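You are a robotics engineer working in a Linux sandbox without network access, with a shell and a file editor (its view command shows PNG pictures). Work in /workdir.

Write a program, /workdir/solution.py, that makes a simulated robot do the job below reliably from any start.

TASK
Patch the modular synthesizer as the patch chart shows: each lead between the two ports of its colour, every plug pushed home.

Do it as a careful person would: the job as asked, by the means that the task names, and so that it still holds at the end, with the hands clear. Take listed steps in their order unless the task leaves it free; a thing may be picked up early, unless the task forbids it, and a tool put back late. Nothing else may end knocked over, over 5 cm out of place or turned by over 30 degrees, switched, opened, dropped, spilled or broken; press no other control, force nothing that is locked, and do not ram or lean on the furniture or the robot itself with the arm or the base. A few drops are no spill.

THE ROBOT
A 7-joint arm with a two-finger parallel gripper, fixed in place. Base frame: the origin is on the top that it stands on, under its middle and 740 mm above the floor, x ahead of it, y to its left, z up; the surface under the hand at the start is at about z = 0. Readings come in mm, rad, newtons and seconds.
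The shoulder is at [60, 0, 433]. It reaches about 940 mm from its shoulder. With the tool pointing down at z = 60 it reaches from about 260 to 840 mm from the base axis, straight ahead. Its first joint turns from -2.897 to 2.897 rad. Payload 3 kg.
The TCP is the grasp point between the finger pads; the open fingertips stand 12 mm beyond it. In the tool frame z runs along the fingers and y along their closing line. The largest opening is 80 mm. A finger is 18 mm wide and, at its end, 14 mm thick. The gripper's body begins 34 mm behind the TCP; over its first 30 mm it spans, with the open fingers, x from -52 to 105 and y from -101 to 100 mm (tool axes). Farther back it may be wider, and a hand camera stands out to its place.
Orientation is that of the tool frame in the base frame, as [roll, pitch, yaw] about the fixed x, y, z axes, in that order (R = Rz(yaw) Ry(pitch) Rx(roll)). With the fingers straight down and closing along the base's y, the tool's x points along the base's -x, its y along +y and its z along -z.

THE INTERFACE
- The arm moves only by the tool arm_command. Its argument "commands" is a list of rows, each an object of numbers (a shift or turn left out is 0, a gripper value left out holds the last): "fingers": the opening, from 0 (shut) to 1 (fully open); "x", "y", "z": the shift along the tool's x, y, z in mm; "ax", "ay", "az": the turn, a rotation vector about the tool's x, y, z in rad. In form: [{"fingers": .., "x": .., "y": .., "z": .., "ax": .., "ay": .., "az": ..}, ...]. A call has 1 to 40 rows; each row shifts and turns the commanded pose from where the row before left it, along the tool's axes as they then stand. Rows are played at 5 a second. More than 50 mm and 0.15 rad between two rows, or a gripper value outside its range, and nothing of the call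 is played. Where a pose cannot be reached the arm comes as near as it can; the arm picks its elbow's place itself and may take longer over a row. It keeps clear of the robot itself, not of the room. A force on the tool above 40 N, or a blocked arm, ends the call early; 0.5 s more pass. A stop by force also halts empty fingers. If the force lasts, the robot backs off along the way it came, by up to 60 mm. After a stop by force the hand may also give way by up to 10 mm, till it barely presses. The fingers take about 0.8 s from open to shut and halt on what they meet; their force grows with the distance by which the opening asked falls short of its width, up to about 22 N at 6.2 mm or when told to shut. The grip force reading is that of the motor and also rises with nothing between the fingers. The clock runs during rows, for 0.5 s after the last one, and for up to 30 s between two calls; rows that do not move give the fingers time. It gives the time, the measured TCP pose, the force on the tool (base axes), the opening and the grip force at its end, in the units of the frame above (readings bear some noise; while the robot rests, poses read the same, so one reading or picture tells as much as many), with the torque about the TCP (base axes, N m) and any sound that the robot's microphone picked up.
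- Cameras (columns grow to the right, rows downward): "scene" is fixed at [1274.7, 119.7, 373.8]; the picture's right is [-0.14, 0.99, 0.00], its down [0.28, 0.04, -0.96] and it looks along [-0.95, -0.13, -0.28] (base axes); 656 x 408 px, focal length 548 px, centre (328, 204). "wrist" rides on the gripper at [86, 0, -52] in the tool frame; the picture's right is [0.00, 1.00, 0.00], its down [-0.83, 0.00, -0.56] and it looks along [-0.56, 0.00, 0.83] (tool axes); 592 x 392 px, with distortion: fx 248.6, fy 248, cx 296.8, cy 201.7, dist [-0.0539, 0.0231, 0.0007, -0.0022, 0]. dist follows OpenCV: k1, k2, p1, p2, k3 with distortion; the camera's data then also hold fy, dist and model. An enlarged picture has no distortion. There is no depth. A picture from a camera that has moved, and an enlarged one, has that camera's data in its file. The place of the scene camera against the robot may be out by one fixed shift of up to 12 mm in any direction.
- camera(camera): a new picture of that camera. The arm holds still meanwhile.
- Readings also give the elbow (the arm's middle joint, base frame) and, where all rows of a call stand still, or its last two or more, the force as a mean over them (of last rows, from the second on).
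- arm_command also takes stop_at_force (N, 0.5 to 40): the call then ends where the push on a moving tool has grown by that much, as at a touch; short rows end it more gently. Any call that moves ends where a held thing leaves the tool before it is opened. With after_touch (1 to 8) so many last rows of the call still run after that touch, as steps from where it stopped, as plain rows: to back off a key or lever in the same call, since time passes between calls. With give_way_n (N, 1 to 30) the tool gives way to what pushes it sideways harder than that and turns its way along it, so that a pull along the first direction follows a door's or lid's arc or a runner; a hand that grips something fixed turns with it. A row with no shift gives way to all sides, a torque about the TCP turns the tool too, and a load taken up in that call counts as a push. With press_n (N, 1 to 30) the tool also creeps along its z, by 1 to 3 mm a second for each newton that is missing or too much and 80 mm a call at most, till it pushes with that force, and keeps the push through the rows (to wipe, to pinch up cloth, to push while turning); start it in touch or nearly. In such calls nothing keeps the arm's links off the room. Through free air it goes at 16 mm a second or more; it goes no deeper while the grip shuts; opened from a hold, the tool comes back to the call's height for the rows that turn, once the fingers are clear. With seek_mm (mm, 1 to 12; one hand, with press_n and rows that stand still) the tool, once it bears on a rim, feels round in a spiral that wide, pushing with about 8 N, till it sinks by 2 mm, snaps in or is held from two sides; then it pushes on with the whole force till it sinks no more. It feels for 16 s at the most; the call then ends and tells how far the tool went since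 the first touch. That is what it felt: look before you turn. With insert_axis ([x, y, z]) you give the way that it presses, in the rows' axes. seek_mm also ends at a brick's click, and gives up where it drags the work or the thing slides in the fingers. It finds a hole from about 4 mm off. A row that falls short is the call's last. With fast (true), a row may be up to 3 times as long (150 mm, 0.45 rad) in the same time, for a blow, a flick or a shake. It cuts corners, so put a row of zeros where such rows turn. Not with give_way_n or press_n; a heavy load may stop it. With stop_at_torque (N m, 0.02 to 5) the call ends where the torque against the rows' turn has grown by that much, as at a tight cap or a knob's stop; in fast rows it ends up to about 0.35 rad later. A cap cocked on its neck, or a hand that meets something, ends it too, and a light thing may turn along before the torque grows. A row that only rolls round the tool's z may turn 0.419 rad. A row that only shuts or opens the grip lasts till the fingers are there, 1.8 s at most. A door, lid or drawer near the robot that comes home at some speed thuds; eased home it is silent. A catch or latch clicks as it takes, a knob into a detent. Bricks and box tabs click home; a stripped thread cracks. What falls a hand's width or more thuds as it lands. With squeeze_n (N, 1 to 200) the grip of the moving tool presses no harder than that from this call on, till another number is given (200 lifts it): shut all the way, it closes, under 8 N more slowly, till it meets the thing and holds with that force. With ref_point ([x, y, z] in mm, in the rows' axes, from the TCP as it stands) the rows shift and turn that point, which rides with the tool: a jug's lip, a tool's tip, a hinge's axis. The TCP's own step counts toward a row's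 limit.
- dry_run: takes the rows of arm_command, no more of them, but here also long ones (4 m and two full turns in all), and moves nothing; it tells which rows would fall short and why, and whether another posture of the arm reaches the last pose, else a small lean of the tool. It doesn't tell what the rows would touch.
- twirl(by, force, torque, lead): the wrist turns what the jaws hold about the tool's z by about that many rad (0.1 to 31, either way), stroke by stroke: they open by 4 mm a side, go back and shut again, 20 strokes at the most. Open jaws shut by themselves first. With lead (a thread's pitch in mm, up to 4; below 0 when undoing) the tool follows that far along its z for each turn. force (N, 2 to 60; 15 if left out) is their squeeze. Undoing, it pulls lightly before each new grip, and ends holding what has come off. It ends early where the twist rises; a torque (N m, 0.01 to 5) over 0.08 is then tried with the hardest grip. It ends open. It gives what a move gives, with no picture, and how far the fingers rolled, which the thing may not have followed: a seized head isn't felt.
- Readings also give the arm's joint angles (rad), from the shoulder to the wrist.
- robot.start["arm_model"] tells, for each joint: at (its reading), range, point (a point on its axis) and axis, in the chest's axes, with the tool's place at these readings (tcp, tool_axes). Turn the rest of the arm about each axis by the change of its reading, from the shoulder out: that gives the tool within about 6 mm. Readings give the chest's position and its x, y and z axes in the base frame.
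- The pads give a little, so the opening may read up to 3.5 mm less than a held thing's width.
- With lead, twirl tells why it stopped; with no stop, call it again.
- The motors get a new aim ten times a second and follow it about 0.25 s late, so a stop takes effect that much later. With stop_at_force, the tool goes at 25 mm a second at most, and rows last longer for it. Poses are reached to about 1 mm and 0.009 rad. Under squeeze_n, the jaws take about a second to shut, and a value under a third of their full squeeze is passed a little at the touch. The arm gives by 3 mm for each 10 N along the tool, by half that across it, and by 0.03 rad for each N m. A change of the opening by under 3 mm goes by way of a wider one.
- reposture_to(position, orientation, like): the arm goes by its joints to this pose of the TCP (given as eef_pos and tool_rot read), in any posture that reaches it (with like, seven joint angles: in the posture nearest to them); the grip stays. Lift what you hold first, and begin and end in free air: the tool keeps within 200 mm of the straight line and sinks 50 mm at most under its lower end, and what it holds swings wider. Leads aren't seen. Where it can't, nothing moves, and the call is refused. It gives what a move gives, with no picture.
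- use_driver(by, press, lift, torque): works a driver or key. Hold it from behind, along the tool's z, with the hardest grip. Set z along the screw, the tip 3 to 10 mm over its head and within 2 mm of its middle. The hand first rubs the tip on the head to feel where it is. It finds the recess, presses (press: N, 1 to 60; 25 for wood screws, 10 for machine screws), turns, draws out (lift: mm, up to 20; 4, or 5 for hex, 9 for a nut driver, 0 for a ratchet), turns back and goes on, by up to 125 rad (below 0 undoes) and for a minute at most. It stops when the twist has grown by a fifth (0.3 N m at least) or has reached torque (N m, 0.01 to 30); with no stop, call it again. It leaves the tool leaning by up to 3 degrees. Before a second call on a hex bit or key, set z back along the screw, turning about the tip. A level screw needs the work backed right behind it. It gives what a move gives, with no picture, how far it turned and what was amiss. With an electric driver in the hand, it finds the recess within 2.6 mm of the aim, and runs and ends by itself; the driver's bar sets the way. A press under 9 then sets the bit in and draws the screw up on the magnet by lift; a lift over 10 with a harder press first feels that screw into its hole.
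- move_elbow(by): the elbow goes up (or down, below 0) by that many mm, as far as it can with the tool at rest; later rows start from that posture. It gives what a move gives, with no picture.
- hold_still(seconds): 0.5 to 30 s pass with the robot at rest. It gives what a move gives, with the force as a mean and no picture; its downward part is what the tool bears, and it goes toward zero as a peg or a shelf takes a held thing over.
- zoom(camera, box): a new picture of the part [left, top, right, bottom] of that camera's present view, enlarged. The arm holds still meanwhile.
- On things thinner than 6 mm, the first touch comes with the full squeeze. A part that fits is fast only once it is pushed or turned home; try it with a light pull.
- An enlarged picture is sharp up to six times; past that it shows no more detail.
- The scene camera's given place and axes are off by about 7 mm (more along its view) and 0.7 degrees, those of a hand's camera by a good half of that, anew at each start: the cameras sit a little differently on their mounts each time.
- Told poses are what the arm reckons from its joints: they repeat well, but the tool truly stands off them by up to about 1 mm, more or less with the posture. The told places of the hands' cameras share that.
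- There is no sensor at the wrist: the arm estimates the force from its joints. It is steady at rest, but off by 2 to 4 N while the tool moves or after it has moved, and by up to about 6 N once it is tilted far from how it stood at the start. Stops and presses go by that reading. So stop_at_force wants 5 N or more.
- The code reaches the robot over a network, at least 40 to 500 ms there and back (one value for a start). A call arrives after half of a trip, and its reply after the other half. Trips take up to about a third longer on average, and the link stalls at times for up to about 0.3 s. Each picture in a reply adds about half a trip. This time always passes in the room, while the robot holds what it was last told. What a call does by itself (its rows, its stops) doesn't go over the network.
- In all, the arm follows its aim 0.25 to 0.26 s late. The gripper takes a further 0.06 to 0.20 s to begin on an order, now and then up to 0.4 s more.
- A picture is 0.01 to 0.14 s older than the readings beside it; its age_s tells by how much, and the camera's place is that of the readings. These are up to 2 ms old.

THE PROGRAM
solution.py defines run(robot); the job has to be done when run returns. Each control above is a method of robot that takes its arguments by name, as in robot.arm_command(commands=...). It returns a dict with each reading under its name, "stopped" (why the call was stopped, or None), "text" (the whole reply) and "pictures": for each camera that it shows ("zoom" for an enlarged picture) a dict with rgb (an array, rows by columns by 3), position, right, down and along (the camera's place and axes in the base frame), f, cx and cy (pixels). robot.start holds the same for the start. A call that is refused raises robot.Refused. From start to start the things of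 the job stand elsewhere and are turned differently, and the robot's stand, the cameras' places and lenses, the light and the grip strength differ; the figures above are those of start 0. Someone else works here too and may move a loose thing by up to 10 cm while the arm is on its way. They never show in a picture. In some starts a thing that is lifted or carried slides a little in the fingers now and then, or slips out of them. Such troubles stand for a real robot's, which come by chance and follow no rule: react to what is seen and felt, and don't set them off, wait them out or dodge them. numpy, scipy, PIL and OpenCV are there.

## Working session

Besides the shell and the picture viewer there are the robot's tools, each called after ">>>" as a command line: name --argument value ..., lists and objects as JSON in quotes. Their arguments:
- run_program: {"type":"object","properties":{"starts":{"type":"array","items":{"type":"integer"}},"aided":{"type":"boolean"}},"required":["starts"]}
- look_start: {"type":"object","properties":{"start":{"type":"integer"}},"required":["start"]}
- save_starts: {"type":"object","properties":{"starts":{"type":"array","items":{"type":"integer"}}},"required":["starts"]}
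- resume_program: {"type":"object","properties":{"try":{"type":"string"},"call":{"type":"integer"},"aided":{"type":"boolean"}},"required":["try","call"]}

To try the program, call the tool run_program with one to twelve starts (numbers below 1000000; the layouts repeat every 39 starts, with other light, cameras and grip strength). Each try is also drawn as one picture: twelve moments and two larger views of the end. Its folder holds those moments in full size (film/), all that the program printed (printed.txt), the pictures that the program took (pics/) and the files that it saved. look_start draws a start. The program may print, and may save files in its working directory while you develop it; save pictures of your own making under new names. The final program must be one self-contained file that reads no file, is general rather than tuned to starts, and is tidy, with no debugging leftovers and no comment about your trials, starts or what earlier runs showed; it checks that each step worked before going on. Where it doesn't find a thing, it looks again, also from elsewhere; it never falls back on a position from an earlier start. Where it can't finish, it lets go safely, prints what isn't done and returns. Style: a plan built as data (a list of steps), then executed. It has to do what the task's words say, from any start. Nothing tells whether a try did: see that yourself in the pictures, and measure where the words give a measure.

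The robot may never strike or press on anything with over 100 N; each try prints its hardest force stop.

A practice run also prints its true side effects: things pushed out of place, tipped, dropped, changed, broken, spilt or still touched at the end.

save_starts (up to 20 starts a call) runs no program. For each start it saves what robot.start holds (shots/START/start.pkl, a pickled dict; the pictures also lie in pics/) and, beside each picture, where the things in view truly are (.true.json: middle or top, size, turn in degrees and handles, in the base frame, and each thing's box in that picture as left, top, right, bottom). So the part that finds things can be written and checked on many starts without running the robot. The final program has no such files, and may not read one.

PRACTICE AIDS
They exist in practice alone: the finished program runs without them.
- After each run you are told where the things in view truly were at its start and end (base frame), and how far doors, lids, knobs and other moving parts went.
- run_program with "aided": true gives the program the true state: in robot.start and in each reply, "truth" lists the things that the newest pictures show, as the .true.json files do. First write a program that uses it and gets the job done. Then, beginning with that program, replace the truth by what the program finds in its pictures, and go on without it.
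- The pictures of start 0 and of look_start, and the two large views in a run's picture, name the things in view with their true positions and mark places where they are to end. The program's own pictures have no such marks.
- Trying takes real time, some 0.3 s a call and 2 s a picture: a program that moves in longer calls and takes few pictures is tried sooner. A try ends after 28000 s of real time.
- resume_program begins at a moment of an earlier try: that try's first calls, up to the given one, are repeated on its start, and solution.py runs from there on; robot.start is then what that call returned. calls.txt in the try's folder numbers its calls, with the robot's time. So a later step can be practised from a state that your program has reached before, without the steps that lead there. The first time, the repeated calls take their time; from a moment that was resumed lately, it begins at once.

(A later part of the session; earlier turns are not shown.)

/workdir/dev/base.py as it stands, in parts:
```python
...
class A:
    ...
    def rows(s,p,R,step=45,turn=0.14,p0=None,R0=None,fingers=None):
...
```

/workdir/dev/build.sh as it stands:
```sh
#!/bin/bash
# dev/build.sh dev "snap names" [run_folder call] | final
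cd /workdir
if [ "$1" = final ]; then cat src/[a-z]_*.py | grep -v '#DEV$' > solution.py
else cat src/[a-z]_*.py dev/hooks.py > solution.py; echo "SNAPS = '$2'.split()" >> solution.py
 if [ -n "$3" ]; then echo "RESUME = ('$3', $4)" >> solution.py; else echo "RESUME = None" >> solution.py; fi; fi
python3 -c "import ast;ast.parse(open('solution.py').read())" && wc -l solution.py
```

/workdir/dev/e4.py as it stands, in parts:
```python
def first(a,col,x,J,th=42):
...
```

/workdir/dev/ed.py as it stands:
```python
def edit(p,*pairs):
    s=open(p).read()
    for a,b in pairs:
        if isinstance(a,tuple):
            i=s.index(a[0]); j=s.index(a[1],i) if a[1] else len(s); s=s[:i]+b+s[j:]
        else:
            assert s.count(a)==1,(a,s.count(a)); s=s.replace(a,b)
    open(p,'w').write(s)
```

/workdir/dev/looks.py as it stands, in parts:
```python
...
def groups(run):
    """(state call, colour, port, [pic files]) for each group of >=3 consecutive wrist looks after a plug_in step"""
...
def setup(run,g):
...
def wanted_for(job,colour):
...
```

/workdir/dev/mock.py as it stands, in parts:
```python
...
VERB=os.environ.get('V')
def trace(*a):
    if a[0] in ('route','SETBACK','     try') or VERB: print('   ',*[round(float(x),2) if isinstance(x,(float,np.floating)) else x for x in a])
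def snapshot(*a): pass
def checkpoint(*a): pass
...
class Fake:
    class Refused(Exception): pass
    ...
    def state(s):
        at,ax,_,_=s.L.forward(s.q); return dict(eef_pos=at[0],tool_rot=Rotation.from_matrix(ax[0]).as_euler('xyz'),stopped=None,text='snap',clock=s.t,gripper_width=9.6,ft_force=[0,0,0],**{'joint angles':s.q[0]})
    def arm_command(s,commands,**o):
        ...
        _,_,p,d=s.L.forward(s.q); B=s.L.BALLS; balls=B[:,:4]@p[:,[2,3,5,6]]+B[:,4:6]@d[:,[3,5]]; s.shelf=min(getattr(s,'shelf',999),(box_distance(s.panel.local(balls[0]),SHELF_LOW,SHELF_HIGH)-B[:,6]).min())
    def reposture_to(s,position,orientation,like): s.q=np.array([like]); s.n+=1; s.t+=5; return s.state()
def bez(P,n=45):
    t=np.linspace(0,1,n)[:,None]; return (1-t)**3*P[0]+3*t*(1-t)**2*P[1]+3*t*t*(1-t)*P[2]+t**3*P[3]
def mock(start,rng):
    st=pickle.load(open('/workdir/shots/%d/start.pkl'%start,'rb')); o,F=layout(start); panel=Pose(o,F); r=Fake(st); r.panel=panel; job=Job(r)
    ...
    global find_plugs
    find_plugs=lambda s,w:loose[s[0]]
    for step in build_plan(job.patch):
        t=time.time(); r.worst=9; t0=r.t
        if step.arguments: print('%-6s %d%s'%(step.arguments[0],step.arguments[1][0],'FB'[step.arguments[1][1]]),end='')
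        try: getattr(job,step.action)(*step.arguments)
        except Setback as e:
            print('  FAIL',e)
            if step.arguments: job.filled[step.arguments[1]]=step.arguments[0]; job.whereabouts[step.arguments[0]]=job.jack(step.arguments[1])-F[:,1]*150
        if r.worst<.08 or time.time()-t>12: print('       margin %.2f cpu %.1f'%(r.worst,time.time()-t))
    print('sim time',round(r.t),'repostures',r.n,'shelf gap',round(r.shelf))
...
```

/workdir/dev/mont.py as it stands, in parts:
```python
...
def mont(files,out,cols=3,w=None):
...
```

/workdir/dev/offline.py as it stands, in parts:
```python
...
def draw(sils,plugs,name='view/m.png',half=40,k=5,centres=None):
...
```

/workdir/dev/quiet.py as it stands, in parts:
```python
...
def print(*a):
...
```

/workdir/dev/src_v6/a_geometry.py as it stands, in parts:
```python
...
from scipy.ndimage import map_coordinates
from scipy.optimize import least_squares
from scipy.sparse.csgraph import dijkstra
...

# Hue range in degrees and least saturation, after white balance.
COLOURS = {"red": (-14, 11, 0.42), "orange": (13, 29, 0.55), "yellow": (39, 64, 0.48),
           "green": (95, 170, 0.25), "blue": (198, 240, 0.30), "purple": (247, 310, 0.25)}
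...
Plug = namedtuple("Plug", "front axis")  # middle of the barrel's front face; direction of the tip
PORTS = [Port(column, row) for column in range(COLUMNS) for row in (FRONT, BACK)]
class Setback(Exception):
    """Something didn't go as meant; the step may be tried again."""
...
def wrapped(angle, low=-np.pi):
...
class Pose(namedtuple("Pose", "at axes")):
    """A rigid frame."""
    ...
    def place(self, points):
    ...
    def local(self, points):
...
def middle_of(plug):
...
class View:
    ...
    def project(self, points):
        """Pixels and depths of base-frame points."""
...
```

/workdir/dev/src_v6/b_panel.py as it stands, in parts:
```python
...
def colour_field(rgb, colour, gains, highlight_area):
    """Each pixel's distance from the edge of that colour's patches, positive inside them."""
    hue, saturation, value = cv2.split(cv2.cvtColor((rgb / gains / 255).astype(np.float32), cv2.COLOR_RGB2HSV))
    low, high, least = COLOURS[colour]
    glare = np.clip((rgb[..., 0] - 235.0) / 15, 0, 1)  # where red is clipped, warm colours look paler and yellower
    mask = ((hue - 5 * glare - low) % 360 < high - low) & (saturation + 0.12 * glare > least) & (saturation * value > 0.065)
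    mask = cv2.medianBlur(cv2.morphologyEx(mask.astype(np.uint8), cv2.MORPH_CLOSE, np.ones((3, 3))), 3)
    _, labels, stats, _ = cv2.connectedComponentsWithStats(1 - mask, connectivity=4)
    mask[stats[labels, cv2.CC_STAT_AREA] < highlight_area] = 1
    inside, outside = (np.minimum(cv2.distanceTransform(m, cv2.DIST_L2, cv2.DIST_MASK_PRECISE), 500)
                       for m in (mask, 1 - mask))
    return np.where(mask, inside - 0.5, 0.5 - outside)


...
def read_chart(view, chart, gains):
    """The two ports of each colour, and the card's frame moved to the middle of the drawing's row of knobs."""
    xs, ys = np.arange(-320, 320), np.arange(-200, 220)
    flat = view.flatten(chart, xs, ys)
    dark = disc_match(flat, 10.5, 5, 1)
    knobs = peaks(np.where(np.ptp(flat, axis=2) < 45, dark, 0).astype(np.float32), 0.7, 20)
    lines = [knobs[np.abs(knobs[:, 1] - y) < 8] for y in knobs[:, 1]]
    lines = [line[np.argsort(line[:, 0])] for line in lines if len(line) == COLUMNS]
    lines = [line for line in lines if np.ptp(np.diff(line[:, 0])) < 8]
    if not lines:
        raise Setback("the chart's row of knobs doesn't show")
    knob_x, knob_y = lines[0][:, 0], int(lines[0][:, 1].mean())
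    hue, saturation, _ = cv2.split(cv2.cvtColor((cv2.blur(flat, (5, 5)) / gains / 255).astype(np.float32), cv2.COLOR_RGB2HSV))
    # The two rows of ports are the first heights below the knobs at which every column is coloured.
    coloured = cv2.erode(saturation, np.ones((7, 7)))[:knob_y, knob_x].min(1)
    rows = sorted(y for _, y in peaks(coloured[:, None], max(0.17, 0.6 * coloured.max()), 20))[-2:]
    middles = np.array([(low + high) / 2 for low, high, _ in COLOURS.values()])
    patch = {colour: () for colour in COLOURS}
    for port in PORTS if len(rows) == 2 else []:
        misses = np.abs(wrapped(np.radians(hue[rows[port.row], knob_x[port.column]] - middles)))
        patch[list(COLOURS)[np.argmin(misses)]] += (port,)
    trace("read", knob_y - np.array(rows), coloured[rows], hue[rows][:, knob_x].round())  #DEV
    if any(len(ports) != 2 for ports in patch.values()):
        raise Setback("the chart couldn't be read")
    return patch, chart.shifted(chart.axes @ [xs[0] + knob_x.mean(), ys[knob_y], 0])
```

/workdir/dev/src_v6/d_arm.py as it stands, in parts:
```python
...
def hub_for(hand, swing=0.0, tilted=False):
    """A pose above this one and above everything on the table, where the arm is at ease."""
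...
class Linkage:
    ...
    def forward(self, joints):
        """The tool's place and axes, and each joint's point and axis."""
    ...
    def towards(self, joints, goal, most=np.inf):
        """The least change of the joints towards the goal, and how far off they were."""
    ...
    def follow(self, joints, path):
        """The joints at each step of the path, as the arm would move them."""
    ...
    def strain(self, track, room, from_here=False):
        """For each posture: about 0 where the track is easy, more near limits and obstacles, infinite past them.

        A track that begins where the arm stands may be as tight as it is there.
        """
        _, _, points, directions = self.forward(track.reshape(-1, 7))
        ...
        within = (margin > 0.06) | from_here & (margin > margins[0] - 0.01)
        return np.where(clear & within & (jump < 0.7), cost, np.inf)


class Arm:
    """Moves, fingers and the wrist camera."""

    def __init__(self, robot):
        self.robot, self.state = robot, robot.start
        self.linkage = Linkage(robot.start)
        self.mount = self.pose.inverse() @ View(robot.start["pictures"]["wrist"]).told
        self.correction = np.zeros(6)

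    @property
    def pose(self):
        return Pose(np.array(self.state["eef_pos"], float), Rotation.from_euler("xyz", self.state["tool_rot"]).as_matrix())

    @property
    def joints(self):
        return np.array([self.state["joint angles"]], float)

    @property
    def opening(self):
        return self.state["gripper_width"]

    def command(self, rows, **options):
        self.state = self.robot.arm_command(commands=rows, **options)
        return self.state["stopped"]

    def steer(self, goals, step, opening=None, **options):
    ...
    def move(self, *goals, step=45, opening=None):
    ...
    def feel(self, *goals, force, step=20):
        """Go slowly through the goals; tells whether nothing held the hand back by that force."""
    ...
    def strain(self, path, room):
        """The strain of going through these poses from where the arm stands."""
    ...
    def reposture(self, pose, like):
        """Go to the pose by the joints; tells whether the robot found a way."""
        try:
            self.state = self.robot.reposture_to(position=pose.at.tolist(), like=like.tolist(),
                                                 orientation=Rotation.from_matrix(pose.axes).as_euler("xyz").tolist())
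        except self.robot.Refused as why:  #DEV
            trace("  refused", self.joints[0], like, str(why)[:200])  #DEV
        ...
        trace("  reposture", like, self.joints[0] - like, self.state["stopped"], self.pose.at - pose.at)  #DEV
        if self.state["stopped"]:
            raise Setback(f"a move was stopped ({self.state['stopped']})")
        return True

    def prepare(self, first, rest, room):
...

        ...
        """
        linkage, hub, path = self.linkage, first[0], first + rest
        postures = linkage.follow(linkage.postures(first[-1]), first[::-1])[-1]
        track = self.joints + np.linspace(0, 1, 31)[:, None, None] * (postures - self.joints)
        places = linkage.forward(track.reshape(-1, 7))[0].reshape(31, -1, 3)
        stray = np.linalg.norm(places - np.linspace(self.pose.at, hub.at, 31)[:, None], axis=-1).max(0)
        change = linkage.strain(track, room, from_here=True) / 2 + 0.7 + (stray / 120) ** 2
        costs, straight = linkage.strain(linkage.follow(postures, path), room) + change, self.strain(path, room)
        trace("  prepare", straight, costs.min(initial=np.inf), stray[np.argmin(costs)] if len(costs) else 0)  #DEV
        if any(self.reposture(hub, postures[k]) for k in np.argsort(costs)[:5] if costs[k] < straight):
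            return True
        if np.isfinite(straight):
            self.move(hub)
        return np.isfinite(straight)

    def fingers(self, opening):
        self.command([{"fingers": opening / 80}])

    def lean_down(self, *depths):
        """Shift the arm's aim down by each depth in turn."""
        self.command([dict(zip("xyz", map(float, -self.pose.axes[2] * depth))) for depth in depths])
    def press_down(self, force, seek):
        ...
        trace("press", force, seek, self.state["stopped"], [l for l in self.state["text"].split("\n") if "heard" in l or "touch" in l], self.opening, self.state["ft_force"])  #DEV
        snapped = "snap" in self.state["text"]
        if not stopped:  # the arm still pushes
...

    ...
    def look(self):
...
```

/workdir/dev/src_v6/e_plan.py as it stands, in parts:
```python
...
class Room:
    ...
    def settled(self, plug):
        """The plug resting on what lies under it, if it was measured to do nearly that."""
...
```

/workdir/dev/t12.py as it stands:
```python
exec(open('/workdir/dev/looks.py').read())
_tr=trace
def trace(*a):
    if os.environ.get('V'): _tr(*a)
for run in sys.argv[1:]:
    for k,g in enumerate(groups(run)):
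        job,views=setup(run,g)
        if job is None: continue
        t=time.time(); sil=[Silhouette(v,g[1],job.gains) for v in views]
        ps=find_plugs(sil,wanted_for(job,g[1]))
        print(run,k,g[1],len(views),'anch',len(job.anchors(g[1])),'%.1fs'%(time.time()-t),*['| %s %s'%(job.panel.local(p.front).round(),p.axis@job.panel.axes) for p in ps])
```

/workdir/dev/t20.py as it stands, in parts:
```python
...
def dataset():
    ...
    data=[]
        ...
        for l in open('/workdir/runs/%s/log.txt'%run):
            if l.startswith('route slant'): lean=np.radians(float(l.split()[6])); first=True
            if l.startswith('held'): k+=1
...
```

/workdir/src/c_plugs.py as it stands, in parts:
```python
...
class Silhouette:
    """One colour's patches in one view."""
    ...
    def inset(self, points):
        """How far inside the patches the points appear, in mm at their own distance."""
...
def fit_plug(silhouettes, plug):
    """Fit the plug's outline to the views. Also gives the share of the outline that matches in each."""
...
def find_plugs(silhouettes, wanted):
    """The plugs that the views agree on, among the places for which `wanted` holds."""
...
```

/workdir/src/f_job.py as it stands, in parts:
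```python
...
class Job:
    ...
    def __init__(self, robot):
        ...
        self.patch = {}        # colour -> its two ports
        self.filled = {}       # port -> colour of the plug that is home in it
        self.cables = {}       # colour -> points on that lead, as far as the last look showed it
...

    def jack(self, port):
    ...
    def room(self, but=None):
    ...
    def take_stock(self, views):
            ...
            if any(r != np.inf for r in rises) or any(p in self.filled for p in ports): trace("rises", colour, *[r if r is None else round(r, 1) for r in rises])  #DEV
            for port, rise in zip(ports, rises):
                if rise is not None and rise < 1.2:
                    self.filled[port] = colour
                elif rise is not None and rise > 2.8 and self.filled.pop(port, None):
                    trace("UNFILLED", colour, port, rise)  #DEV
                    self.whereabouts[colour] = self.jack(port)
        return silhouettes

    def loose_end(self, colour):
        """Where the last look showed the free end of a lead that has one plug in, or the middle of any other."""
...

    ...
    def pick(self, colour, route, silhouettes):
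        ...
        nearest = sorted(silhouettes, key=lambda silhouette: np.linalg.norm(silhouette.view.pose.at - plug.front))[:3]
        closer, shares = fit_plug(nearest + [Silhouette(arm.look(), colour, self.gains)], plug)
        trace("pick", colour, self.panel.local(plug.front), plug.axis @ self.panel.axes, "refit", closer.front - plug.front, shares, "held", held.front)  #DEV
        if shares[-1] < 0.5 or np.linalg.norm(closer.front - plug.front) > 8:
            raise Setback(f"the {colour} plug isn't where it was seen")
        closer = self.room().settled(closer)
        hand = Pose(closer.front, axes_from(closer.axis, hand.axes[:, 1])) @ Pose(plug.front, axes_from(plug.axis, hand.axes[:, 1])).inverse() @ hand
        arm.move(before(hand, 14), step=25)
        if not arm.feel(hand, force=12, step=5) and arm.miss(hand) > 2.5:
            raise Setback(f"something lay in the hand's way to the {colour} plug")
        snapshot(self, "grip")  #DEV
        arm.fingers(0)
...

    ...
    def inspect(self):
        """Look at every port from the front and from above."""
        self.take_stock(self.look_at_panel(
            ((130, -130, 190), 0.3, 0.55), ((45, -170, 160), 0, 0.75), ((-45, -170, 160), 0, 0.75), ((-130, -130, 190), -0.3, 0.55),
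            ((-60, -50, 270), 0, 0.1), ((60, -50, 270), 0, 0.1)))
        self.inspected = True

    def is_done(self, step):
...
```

```bash
cd /workdir; grep -h "HEARD" runs/0[12]*/log.txt | sort | uniq -c | sort -rn | head; python3 - <<'EOF'
exec(open('dev/ed.py').read())
edit('src/a_geometry.py',('"red": (-14, 11, 0.42), "orange": (13, 29, 0.55), "yellow": (39, 64, 0.48),','"red": (-14, 7, 0.42), "orange": (9, 26, 0.53), "yellow": (39, 62, 0.48),'),
 ("# Hue range in degrees and least saturation, after white balance.","# Hue range in degrees at middling brightness, and least saturation, after white balance."),
 ("from scipy.optimize import least_squares","from scipy.optimize import least_squares, linear_sum_assignment"))
edit('src/b_panel.py',("""    mask = ((hue - 5 * glare - low) % 360""","""    hue = hue - 15 * (value - 0.6) - 2 * glare  # in shade they look redder
    mask = ((hue - low) % 360"""),
 (("    middles = np.array([(low + high) / 2 for low, high, _ in COLOURS.values()])","    return patch, chart.shifted"),
'''    if len(rows) < 2:
        raise Setback("the chart's ports don't show")
    # Each colour is due to two ports.
    hues, middles = [hue[rows[port.row], knob_x[port.column]] for port in PORTS], [(low + high) / 2 for low, high, _ in COLOURS.values()]
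    misses = np.abs(wrapped(np.radians(np.subtract.outer(np.repeat(middles, 2), hues))))
    slots, chosen = linear_sum_assignment(misses ** 2)
    trace("read", knob_y - np.array(rows), coloured[rows], hue[rows][:, knob_x].round(), misses[slots, chosen].max())  #DEV
    if misses[slots, chosen].max() > 0.55:
        raise Setback("the chart's colours couldn't be told apart")
    patch = {colour: tuple(PORTS[k] for k in sorted(pair)) for colour, pair in zip(COLOURS, chosen.reshape(-1, 2))}
'''))
edit('src/d_arm.py',
("        self.correction = np.zeros(6)\n","        self.correction = np.zeros(6)\n        self.pops = 0  # how often a plug was heard coming out of its jack\n"),
('''    def command(self, rows, **options):
        self.state = self.robot.arm_command(commands=rows, **options)
        return self.state["stopped"]
''','''    def heard(self, sound):
        return any("heard" in line and sound in line for line in self.state["text"].splitlines())

    def note(self, reply):
        """Keep the readings of a move; tells why it was stopped, if it was."""
        self.state = reply
        self.pops += self.heard("pop")
        return reply["stopped"]

    def command(self, rows, **options):
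        return self.note(self.robot.arm_command(commands=rows, **options))
'''),
('snapped = "snap" in self.state["text"]','snapped = self.heard("snap")'),
('''            self.state = self.robot.reposture_to(position=pose.at.tolist(), like=like.tolist(),
                                                 orientation=Rotation.from_matrix(pose.axes).as_euler("xyz").tolist())
''','''            stopped = self.note(self.robot.reposture_to(position=pose.at.tolist(), like=like.tolist(),
                                                        orientation=Rotation.from_matrix(pose.axes).as_euler("xyz").tolist()))
'''),
('''        if self.state["stopped"]:
            raise Setback(f"a move was stopped ({self.state['stopped']})")
''','''        if stopped:
            raise Setback(f"a move was stopped ({stopped})")
'''),
(("        linkage, hub, path = self.linkage, first[0], first + rest","    def fingers("),
'''        linkage, hub, path = self.linkage, first[0], first + rest
        postures = linkage.follow(linkage.postures(first[-1]), first[::-1])[-1]
        strains = linkage.strain(linkage.follow(postures, path), room)
        for _ in range(5):
            changes = [linkage.change(self.joints[0], posture, room) if np.isfinite(strain) else (np.inf, []) for posture, strain in zip(postures, strains)]
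            costs = strains + [cost for cost, _ in changes]
            trace("  prepare", self.strain(path, room), costs.min(initial=np.inf), len(changes[np.argmin(costs)][1]) if len(costs) else 0)  #DEV
            if not costs.min(initial=np.inf) < self.strain(path, room):
                break
            best = np.argmin(costs)
            if all(self.reposture(*stop) for stop in changes[best][1] + [(hub, postures[best])]):
                return True
            strains[best] = np.inf
        reachable = np.isfinite(self.strain(path, room))
        if reachable:
            self.move(hub)
        return reachable

'''),
('''        return np.where(clear & within & (jump < 0.7), cost, np.inf)
''','''        return np.where(clear & within & (jump < 0.7), cost, np.inf)

    def change(self, start, goal, room):
        """The cost of going by the joints from one posture to another, and the stops on the way, as poses with their postures.

        Where the tool would swing far out, it stops half-way at a hub.
        """
        def swing(*postures):
            track = np.vstack([np.linspace(a, b, 32 // (len(postures) - 1)) for a, b in zip(postures, postures[1:])])
            places, axes, _, _ = self.forward(track)
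            line = np.linspace(places[0], places[-1], len(track))
            stray = np.linalg.norm(places - line, axis=1).max()
            cost = self.strain(track[:, None], room, from_here=True)[0] / 2 + 0.7 + (stray / 120) ** 2
            return cost, stray, Pose(line.mean(0), axes[len(track) // 2])

        cost, stray, middle = swing(start, goal)
        if stray < 110:
            return cost, []
        hub, joints = hub_for(middle), (start + goal)[None] / 2
        for _ in range(10):
            joints, miss = self.towards(joints, hub, most=0.3)
        bent = swing(start, joints[0], goal)[0] + 0.3 if miss[0] < 0.01 else np.inf
        return (bent, [(hub, joints[0])]) if bent < cost else (cost, [])
'''))
edit('src/f_job.py',
("self.filled = {}       # port -> colour of the plug that is home in it","self.filled = {}       # port -> how many pops had been heard when its plug was last known to be home"),
(("            for port, rise in zip(ports, rises):","        return silhouettes\n"),
'''            for port, rise in zip(ports, rises):
                if rise is not None:
                    self.revise(colour, port, rise)
'''),
('''    def loose_end(self, colour):''','''    def revise(self, colour, port, rise):
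        """A plug pops as it comes out. If nothing was heard, it takes two looks to believe that it is gone."""
        if rise < 1.2:
            self.filled[port] = self.arm.pops
        elif rise > 2.8 and self.filled.get(port, np.inf) < self.arm.pops:
            trace("UNFILLED", colour, port, rise)  #DEV
            del self.filled[port]
            self.whereabouts[colour] = self.jack(port)
        elif rise == np.inf and port in self.filled:
            trace("DOUBT", colour, port)  #DEV
            self.filled[port] = -1

    def loose_end(self, colour):'''),
("        self.filled[port] = colour\n        self.failed","        self.filled[port] = arm.pops\n        self.failed"),
('''        """Look at every port from the front and from above."""
''','''        """Look at every port from the front and from above; once more if that raises a doubt."""
        known = dict(self.filled)
'''),
("        self.inspected = True\n","        self.inspected = all(pops >= known.get(port, 0) for port, pops in self.filled.items())\n"),
('''        if shares[-1] < 0.5 or np.linalg.norm(closer.front - plug.front) > 8:
            raise Setback(f"the {colour} plug isn't where it was seen")
        closer = self.room().settled(closer)
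''','''        # The fingers or the cable may hide much of the plug from so near; then its colour has to show where it was.
        shift = np.linalg.norm(closer.front - plug.front)
        in_place = shift < 2 and (closeup.inset(plug.front - np.outer([4, 10, 16, 22], plug.axis)) > 1).sum() >= 3
        if not (shares[-1] > 0.5 and shift < 8 or in_place):
            raise Setback(f"the {colour} plug isn't where it was seen")
        closer = self.room().settled(closer) if shares[-1] > 0.5 else plug
'''),
("        closer, shares = fit_plug(nearest + [Silhouette(arm.look(), colour, self.gains)], plug)\n","        closeup = Silhouette(arm.look(), colour, self.gains)\n        closer, shares = fit_plug(nearest + [closeup], plug)\n"),
('''        if not arm.feel(hand, force=12, step=5) and arm.miss(hand) > 2.5:
            raise Setback(f"something lay in the hand's way to the {colour} plug")
''','''        if not arm.feel(hand, force=12, step=5) and not arm.feel(hand, force=10, step=3) and arm.miss(hand) > 2.5:
            raise Setback(f"something lay in the hand's way to the {colour} plug")
'''))
edit('dev/mock.py',("    def reposture_to(s,position,orientation,like): s.q=np.array([like]); s.n+=1; s.t+=5; return s.state()",
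"""    def reposture_to(s,position,orientation,like):
        pl=s.L.forward(np.linspace(s.q[0],like,31))[0]; stray=np.linalg.norm(pl-np.linspace(pl[0],pl[-1],31),axis=1).max()
        if stray>150: print(' refused %.0f'%stray,end=''); raise s.Refused()
        s.q=np.array([like]); s.n+=1; s.t+=5; return s.state()"""),("text='snap'","text='heard: snap'"),("job.filled[step.arguments[1]]=step.arguments[0]","job.filled[step.arguments[1]]=0"))
edit('dev/mock.py',("def trace(*a):\n","def trace(*a):\n    if a[0]=='  refused': return\n"))
EOF
(python3 dev/mock.py 11 4 9 > /tmp/o1.txt 2>&1 & python3 dev/mock.py 10 19 0 > /tmp/o2.txt 2>&1; wait); cat /tmp/o1.txt /tmp/o2.txt | sed 's/ skew -\?[0-9]*//; s/ via.*//; s/ route slant//' | tr -s ' ' | tr '\n' '|' | sed 's/==/\n==/g' | cut -c1-1100
```

```text
      3 HEARD ['heard: pop']
      2 HEARD ['heard: thud']

== start 11|shelf at start 294|survey views 1 3 4 shelf 189|purple 5B 40 lean 40 cost 5.4 grip 3.0 n 173|purple 3B 48 lean 170 cost 2.0 grip 0.7 n 123|orange 4B 43 lean -160 cost 12.4 grip 1.8 n 210|orange 5F 54 lean 150 cost 2.3 grip 1.3 n 64|blue 2B 43 lean 140 cost 9.6 grip 1.8 n 182|blue 4F 48 lean -170 cost 4.1 grip 1.5 n 129|yellow 1B 43 lean 140 cost 12.3 grip 1.8 n 296| margin 0.15 cpu 12.9|yellow 3F 54 lean -180 cost 2.9 grip 2.2 n 40|green 0B 48 lean 20 cost 9.3 grip 1.9 n 308| margin 0.07 cpu 12.8|green 2F 43 lean -180 cost 3.9 grip 2.6 n 65|red 0F 40 lean -120 cost 14.3 grip 3.0 n 240|red 1F 43 lean -180 cost 6.9 grip 4.4 n 163|sim time 569 repostures 19 shelf gap 38|
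== start 4|shelf at start 252|survey views 1 3 4 shelf 181|purple 5B 43 lean 40 cost 4.5 grip 1.8 n 156|purple 3B 48 lean -180 cost 4.3 grip 3.1 n 108|orange 4B 43 lean -160 cost 12.3 grip 1.8 n 253|orange 5F 54 lean 150 cost 2.0 grip 0.9 n 67|blue 2B 43 lean 140 cost 9.7 grip 1.8 n 176|blue 4F 54 lean 170 cost 1.5 grip 0.5 n 48|yellow 1B 43 lean 140 cost 12.6 grip 2.6 n 224|yellow 3F -72 lean -170 cost 5.8 grip 4.3 n 39|green 0B 43 lean 30 cost 8.5 grip 1.8 n 263|green 2F -84 lean -180 cost 5.5 grip 3.8 n 29|red 0F 40 lean -120 cost 12.5 grip 3.0 n 220|red 1F -84 lean -180 cost 7.1 grip 3.8 n 244|sim time 558 repostures 16 shelf gap 37|
== start 9|shelf at start 191|survey views 1 3 4 shelf 115|purple 5B 43 lean -50 cost 6.3 grip 1.8 n 275|purple 3B 54 lean -180 cost 1.9 grip 0.7 n 61|orange 4B 43 lean -40 cost 11.5 grip 1.8 n 218|orange 5F 48 lean 160 cost 4.6 grip 2.7 n 55|blue 2B 43 lean 140 cost 9.5 grip 1.8 n 160|blue 4F 54 lean 160 cost 4.7 grip 3.4 n 61|yellow 1B 40 lean 110 cost 11.0 grip 3.0 n 252|yellow 3F 48 lean -180 cost 1.9 grip 0.5 n 77|green 0B 40 lean -40 cost 13.9 grip 3.0 n 271| margin 0.38 cpu 12.9|green 2F -84 lean -180 cost 4.5 grip 2.3 n 130|red 0F 48 lean 150 cost 11.4 grip 1.9 n 215|red 1F -84 lean -180 cost 5.7 grip 4.0 n 21|sim time 563 repostures 16 shelf gap 105|
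== start 10|shelf at start 207|survey views 1 3 4 shelf 177|purple 5B 43 lean 40 cost 4.8 grip 1.8 n 175|purple 3B 54 lean -170 cost 3.5 grip 2.3 n 31|orange 4B 43 lean 40 cost 11.8 grip 1.8 n 278| margin 0.27 cpu 12.0|orange 5F 54 lean -170 cost 3.6 grip 1.7 n 222|blue 2B 43 lean 140 cost 9.9 grip 1.8 n 181| refused 155 refused 181blue 4F 54 lean 160 cost 4.7 grip 3.7 n 104|yellow 1B 43 lean 140 cost 12.9 grip 1.8 n 219| refused 155 refused 173 refused 182yellow 3F 54 lean -180 cost 3.2 grip 1.9 n 59|green 0B 40 lean 20 cost 9.0 grip 3.0 n 276|green 2F 48 lean -180 cost 2.0 grip 0.8 n 22|red 0F 40 lean -120 cost 14.5 grip 3.0 n 223|red 1F 43 lean -180 cost 4.5 grip 2.4 n 87|sim time 574 repostures 26 shelf gap 34|
== start 19|shelf at start 293|survey views 1 3 4 shelf 176|purple 5B 40 lean 40 cost 5.9 grip 3.0 n 207|purple 3B 48 lean -180 cost 2.1 grip 1.0 n 47|orange 4B 40 lean -40 cost 11.8 grip 3.0 n 237|orange 5F 54 lean 170 cost 4.0 grip 2.5 n 52|blue 2B 43 lean 140 cost 9.8 grip 1.8 n 176|blue 4F 54 lean -170 cost 3.5 grip 2.0 n 43|yellow 1B 43 lean -40 cost 12.6 grip 2.6 n 256|yellow 3F -84 lean -180 cost 4.3 grip 2.0 n 93|green 0B 54 lean 20 cost 8.7 grip 2.2 n 282|green 2F 54 lean 170 cost 3.8 grip 1.2 n 119|red 0F 40 lean -120 cost 14.1 grip 3.0 n 235|red 1F -84 lean -180 cost 6.9 grip 4.2 n 199|sim time 562 repostures 20 shelf gap 39|
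== start 0|shelf at start 127|survey views 1 3 4 shelf 106|purple 5B 40 lean 40 cost 6.2 grip 3.0 n 176|purple 3B 40 lean -180 cost 5.0 grip 2.1 n 511| margin 0.26 cpu 12.1|orange 4B 43 lean 40 cost 12.2 grip 2.6 n 176|orange 5F -84 lean -180 cost 7.8 grip 4.2 n 514| margin 0.23 cpu 12.4|blue 2B 40 lean 40 cost 5.3 grip 3.0 n 108|blue 4F -72 lean -180 cost 3.9 grip 2.4 n 294|yellow 1B 43 lean 90 cost 5.3 grip 1.8 n 136|yellow 3F -84 lean -180 cost 3.4 grip 2.0 n 172|green 0B 43 lean 30 cost 4.2 grip 1.8 n 121|green 2F -84 lean -180 cost 3.8 grip 2.0 n 203|red 0F 43 lean 100 cost 6.2 grip 1.8 n 174|red 1F -84 lean -180 cost 4.2 grip 2.0 n 116|sim time 546 repostures 14 shelf gap 128|
```

```bash
cd /workdir; (python3 dev/t16.py 024_start12 024_start38 024_start20 > /tmp/o1.txt 2>&1 & python3 dev/t16.py 024_start33 024_start28 024_start11 > /tmp/o2.txt 2>&1; wait); cat /tmp/o1.txt /tmp/o2.txt | sed 's/0\.[0-9][0-9]([-0-9. ]*)/./g' | cut -c1-400
```

```text
[ WARN:0@0.428] global loadsave.cpp:1063 imwrite_ Unsupported depth image for selected encoder is fallbacked to CV_8U.
024_start12 . . . . . . . . . . . . . . . orange (4, 1) 3.0 . yellow (3, 0) 5.9 . orange (4, 1) 5.2 . . . . . . . . cpu 2.7
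024_start38 . . . . . . . . . . . . . . . . . . . . . . . . cpu 4.1
024_start20 . . . . . . . . . . . . . cpu 5.2
[ WARN:0@0.422] global loadsave.cpp:1063 imwrite_ Unsupported depth image for selected encoder is fallbacked to CV_8U.
024_start33 . . . . . . . . . . . . . . . cpu 7.9
024_start28 . . . . . . . . . . . . . cpu 6.0
024_start11 . . . . . . . . . . . . . . . . . . cpu 2.6
```

```bash
cd /workdir; (python3 dev/t12.py 024_start12 024_start38 024_start20 022_start9 > /tmp/o1.txt 2>&1 & python3 dev/t12.py 024_start33 024_start28 024_start11 022_start5 > /tmp/o2.txt 2>&1; wait); cat /tmp/o1.txt /tmp/o2.txt | awk '{n=gsub(/\|/,"|"); if ($1!=r) {printf "\n%s: ", $1; r=$1}; printf "%s%s/%d ", substr($3,1,1), $6, n}'
```

```text
024_start12: p0/2 p1/1 o0/2 o1/1 b0/2 b1/1 o1/0 o1/0 o0/1 o0/1 b1/1 y0/2 y1/1 g0/2 o1/0 o1/0 o1/0 o0/0 o0/1 o0/0 o0/0 o0/0 o0/0 o0/0 o0/0 
024_start38: p0/2 p1/1 o0/2 o1/1 b0/2 o1/0 o1/0 o1/0 o1/0 o1/0 b0/2 b1/1 y0/2 y1/1 y1/1 g0/2 o1/0 o1/0 o1/0 o1/0 o1/0 o1/1 o1/0 o1/0 
024_start20: p0/2 p1/1 o0/2 o1/1 b0/2 b1/1 y0/2 y1/1 g0/2 g1/1 r0/2 r1/1 r1/0 
022_start9: p0/2 p1/1 o0/2 o1/1 b0/2 b1/1 y0/2 y1/1 g0/2 g1/1 r0/2 r1/1 r1/1 y1/1 y1/0 r1/1 r1/0 
024_start33: p0/2 p1/1 o0/2 o1/1 b0/2 b1/1 y0/2 y1/1 g0/2 g1/1 g1/1 g1/1 r0/2 r1/1 r1/1 
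024_start28: p0/2 p1/1 o0/2 o1/1 b0/2 b1/1 y0/2 y1/1 g0/2 g1/1 r0/2 r1/1 r1/1 
024_start11: p0/2 p1/1 o0/0 o0/0 o0/0 o0/2 o1/0 o1/1 b0/2 b0/1 b0/1 b1/1 y0/2 y0/2 y0/2 y0/1 y0/1 y0/1 
022_start5: p0/2 p1/1 o0/2 o1/1 o0/1 o1/1 b0/2 b1/1 y0/2 y1/1 g0/2 g1/1 r0/2 o1/0 r0/2 r1/1 r1/1 o1/0 o1/0 
```

```bash
cd /workdir; cat > /tmp/v.py <<'EOF'
exec(open('/workdir/dev/looks.py').read())
from mont import mont
run=sys.argv[1]; gs=groups(run); files=[]
for k in map(int,sys.argv[2:]):
    job,views=setup(run,gs[k]); files+=gs[k][3]; print([job.panel.local(v.pose.at).round() for v in views], job.panel.at, job.panel.local(job.whereabouts[gs[k][1]]))
mont(files,'view/m.png',4,400)
EOF
python3 /tmp/v.py 024_start11 2 3
```

```text
[array([  17., -117.,  209.]), array([ 104., -190.,  224.]), array([ 194., -117.,  210.])] [509.28  97.33  56.3 ] [197.88 -92.28 -44.54]
[array([ 194., -122.,  208.]), array([ 105., -196.,  224.]), array([  15., -123.,  209.])] [509.28  97.33  56.3 ] [197.88 -92.28 -44.54]
```

View /workdir/view/m.png

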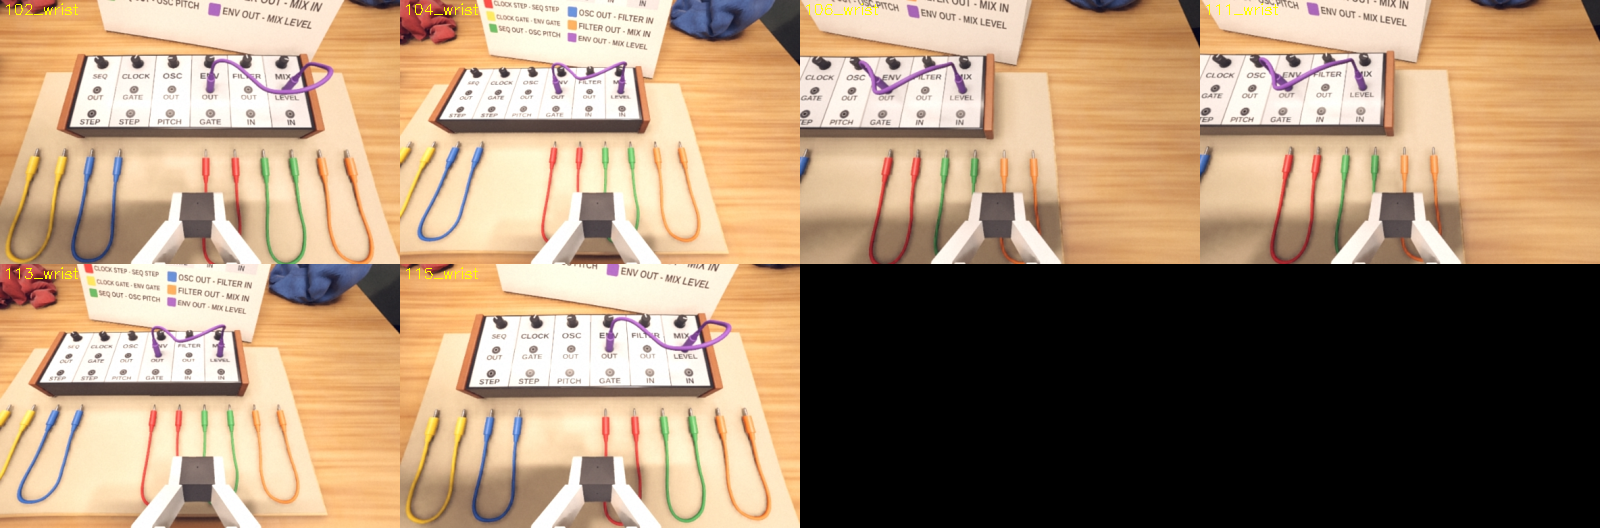

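```bash
cd /workdir; cat > /tmp/v.py <<'EOF'
exec(open('/workdir/dev/looks.py').read())
from mont import mont
run=sys.argv[1]; g=groups(run)[int(sys.argv[2])]; job,views=setup(run,g); c=g[1]; print(job.gains)
sil=[Silhouette(v,c,job.gains) for v in views]
ps=[Plug(job.panel.place([u,-74,-40.5]),job.panel.axes[:,1]) for u in (198,242)]
draw(sil,ps,half=30,k=6)
for v in views:
    for name,P in (('plug',middle_of(ps[0])),('plug2',middle_of(ps[1])),('mat',job.panel.place([220,-90,-46])),('wood',job.panel.place([300,-60,-57])),('cheek',job.panel.place([172,20,0]))):
        x,y=v.project(P)[0].round().astype(int)
        if 2<x<590:
            rgb=v.rgb[y-1:y+2,x-1:x+2].reshape(-1,3).mean(0); print(name,rgb.round(),cv2.cvtColor((rgb/job.gains/255).astype(np.float32)[None,None],cv2.COLOR_RGB2HSV)[0,0],end=' | ')
    print()
find_plugs(sil,wanted_for(job,c))
EOF
python3 /tmp/v.py 024_start11 2 | cut -c1-330 | head -20
```

```text
[1.06 0.99 0.95]
plug [254. 191. 131.] [32.65  0.43  0.94] | plug2 [253. 183. 121.] [31.08  0.47  0.94] | mat [250. 217. 182.] [38.35  0.19  0.92] | wood [245. 189. 124.] [35.98  0.43  0.91] | cheek [179. 111. 190.] [278.46   0.44   0.79] | 
plug [255. 203. 132.] [38.83  0.42  0.94] | plug2 [255. 199. 129.] [37.46  0.44  0.94] | mat [255. 233. 195.] [52.33  0.15  0.94] | wood [255. 205. 137.] [39.1   0.4   0.94] | cheek [212. 134.  95.] [21.41  0.5   0.78] | 
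plug [255. 185. 125.] [30.52  0.45  0.94] | plug2 [253. 172. 108.] [28.79  0.52  0.94] | mat [237. 206. 172.] [38.82  0.19  0.88] | wood [239. 188. 130.] [36.11  0.39  0.89] | cheek [181. 116.  86.] [20.14  0.47  0.67] | 
```

View /workdir/view/m.png

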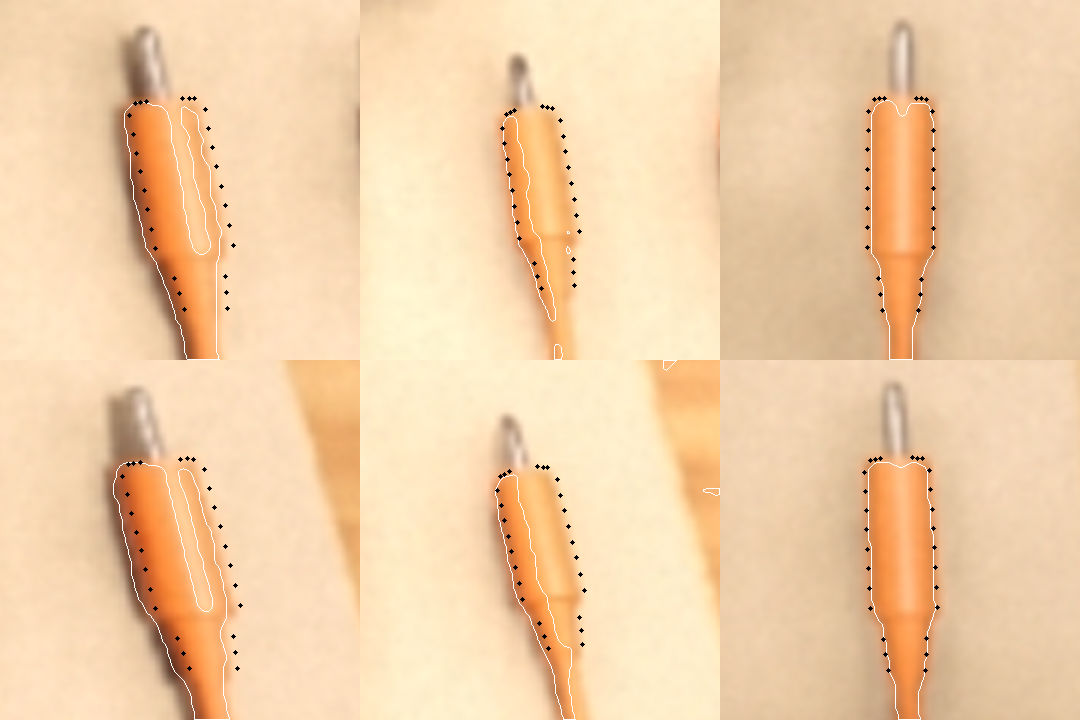

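```bash
cd /workdir; python3 - <<'EOF'
exec(open('dev/ed.py').read())
edit('src/b_panel.py',("""    mask = cv2.medianBlur(cv2.morphologyEx(mask.astype""","""    # A plug's glaring side can't be told from wood, so it counts only beside such a patch and on pale ground.
    beside = cv2.dilate(cv2.medianBlur(mask.astype(np.uint8), 5), cv2.getStructuringElement(cv2.MORPH_ELLIPSE, (35, 35))) > 0
    pale_ground = cv2.blur((saturation > 0.28).astype(np.float32), (81, 81)) < 0.55
    mask |= (glare > 0.7) & ((hue - low) % 360 < high - low + 11) & (saturation > max(least - 0.2, 0.3)) & beside & pale_ground
    mask = cv2.medianBlur(cv2.morphologyEx(mask.astype"""))
EOF
python3 /tmp/v.py 024_start11 2 | grep cand | cut -c1-200 | head -8
```

```text
  cand [751.73  12.92  11.69] [751.82  22.77  12.42] [-0.    1.    0.02] [0.71 1.   1.  ] 3.375 3.292
  cand [751.73  12.92  11.69] [758.05  25.59  -0.61] [ 0.32  0.66 -0.68] [0.25 1.   0.32] 8.751 7.236
  cand [751.73  12.92  11.69] [744.61  19.2   27.7 ] [-0.39  0.35  0.85] [0.18 0.5  0.27] 11.076 8.913
  cand [751.73  12.92  11.69] [747.59  -6.61  19.44] [-0.21 -0.93  0.31] [0.58 0.81 0.46] 11.291 18.243
  cand [707.36   5.31  12.19] [707.31  22.66  13.85] [0.   1.   0.03] [1.   0.96 1.  ] 3.963 5.396
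  cand [707.36   5.31  12.19] [710.74  23.99   1.02] [ 0.15  0.85 -0.51] [0.27 0.83 0.31] 8.557 8.38
  cand [707.36   5.31  12.19] [704.03  20.84  21.63] [-0.19  0.84  0.5 ] [0.42 0.93 0.35] 9.35 12.443
  cand [707.36   5.31  12.19] [704.24 -10.88  21.56] [-0.17 -0.86  0.49] [0.46 0.71 0.46] 11.428 11.381
```

View /workdir/view/m.png

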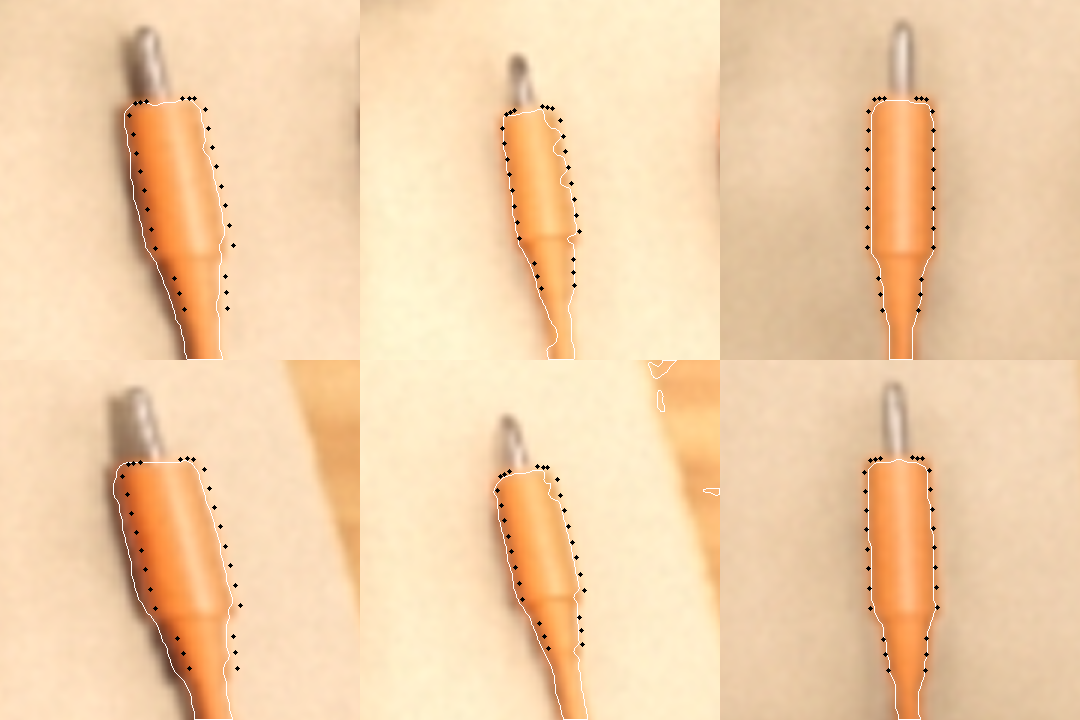

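```bash
cd /workdir; cp -r src dev/src_v7; dev/build.sh dev "done setback snag"
```

```text
1741 solution.py
```

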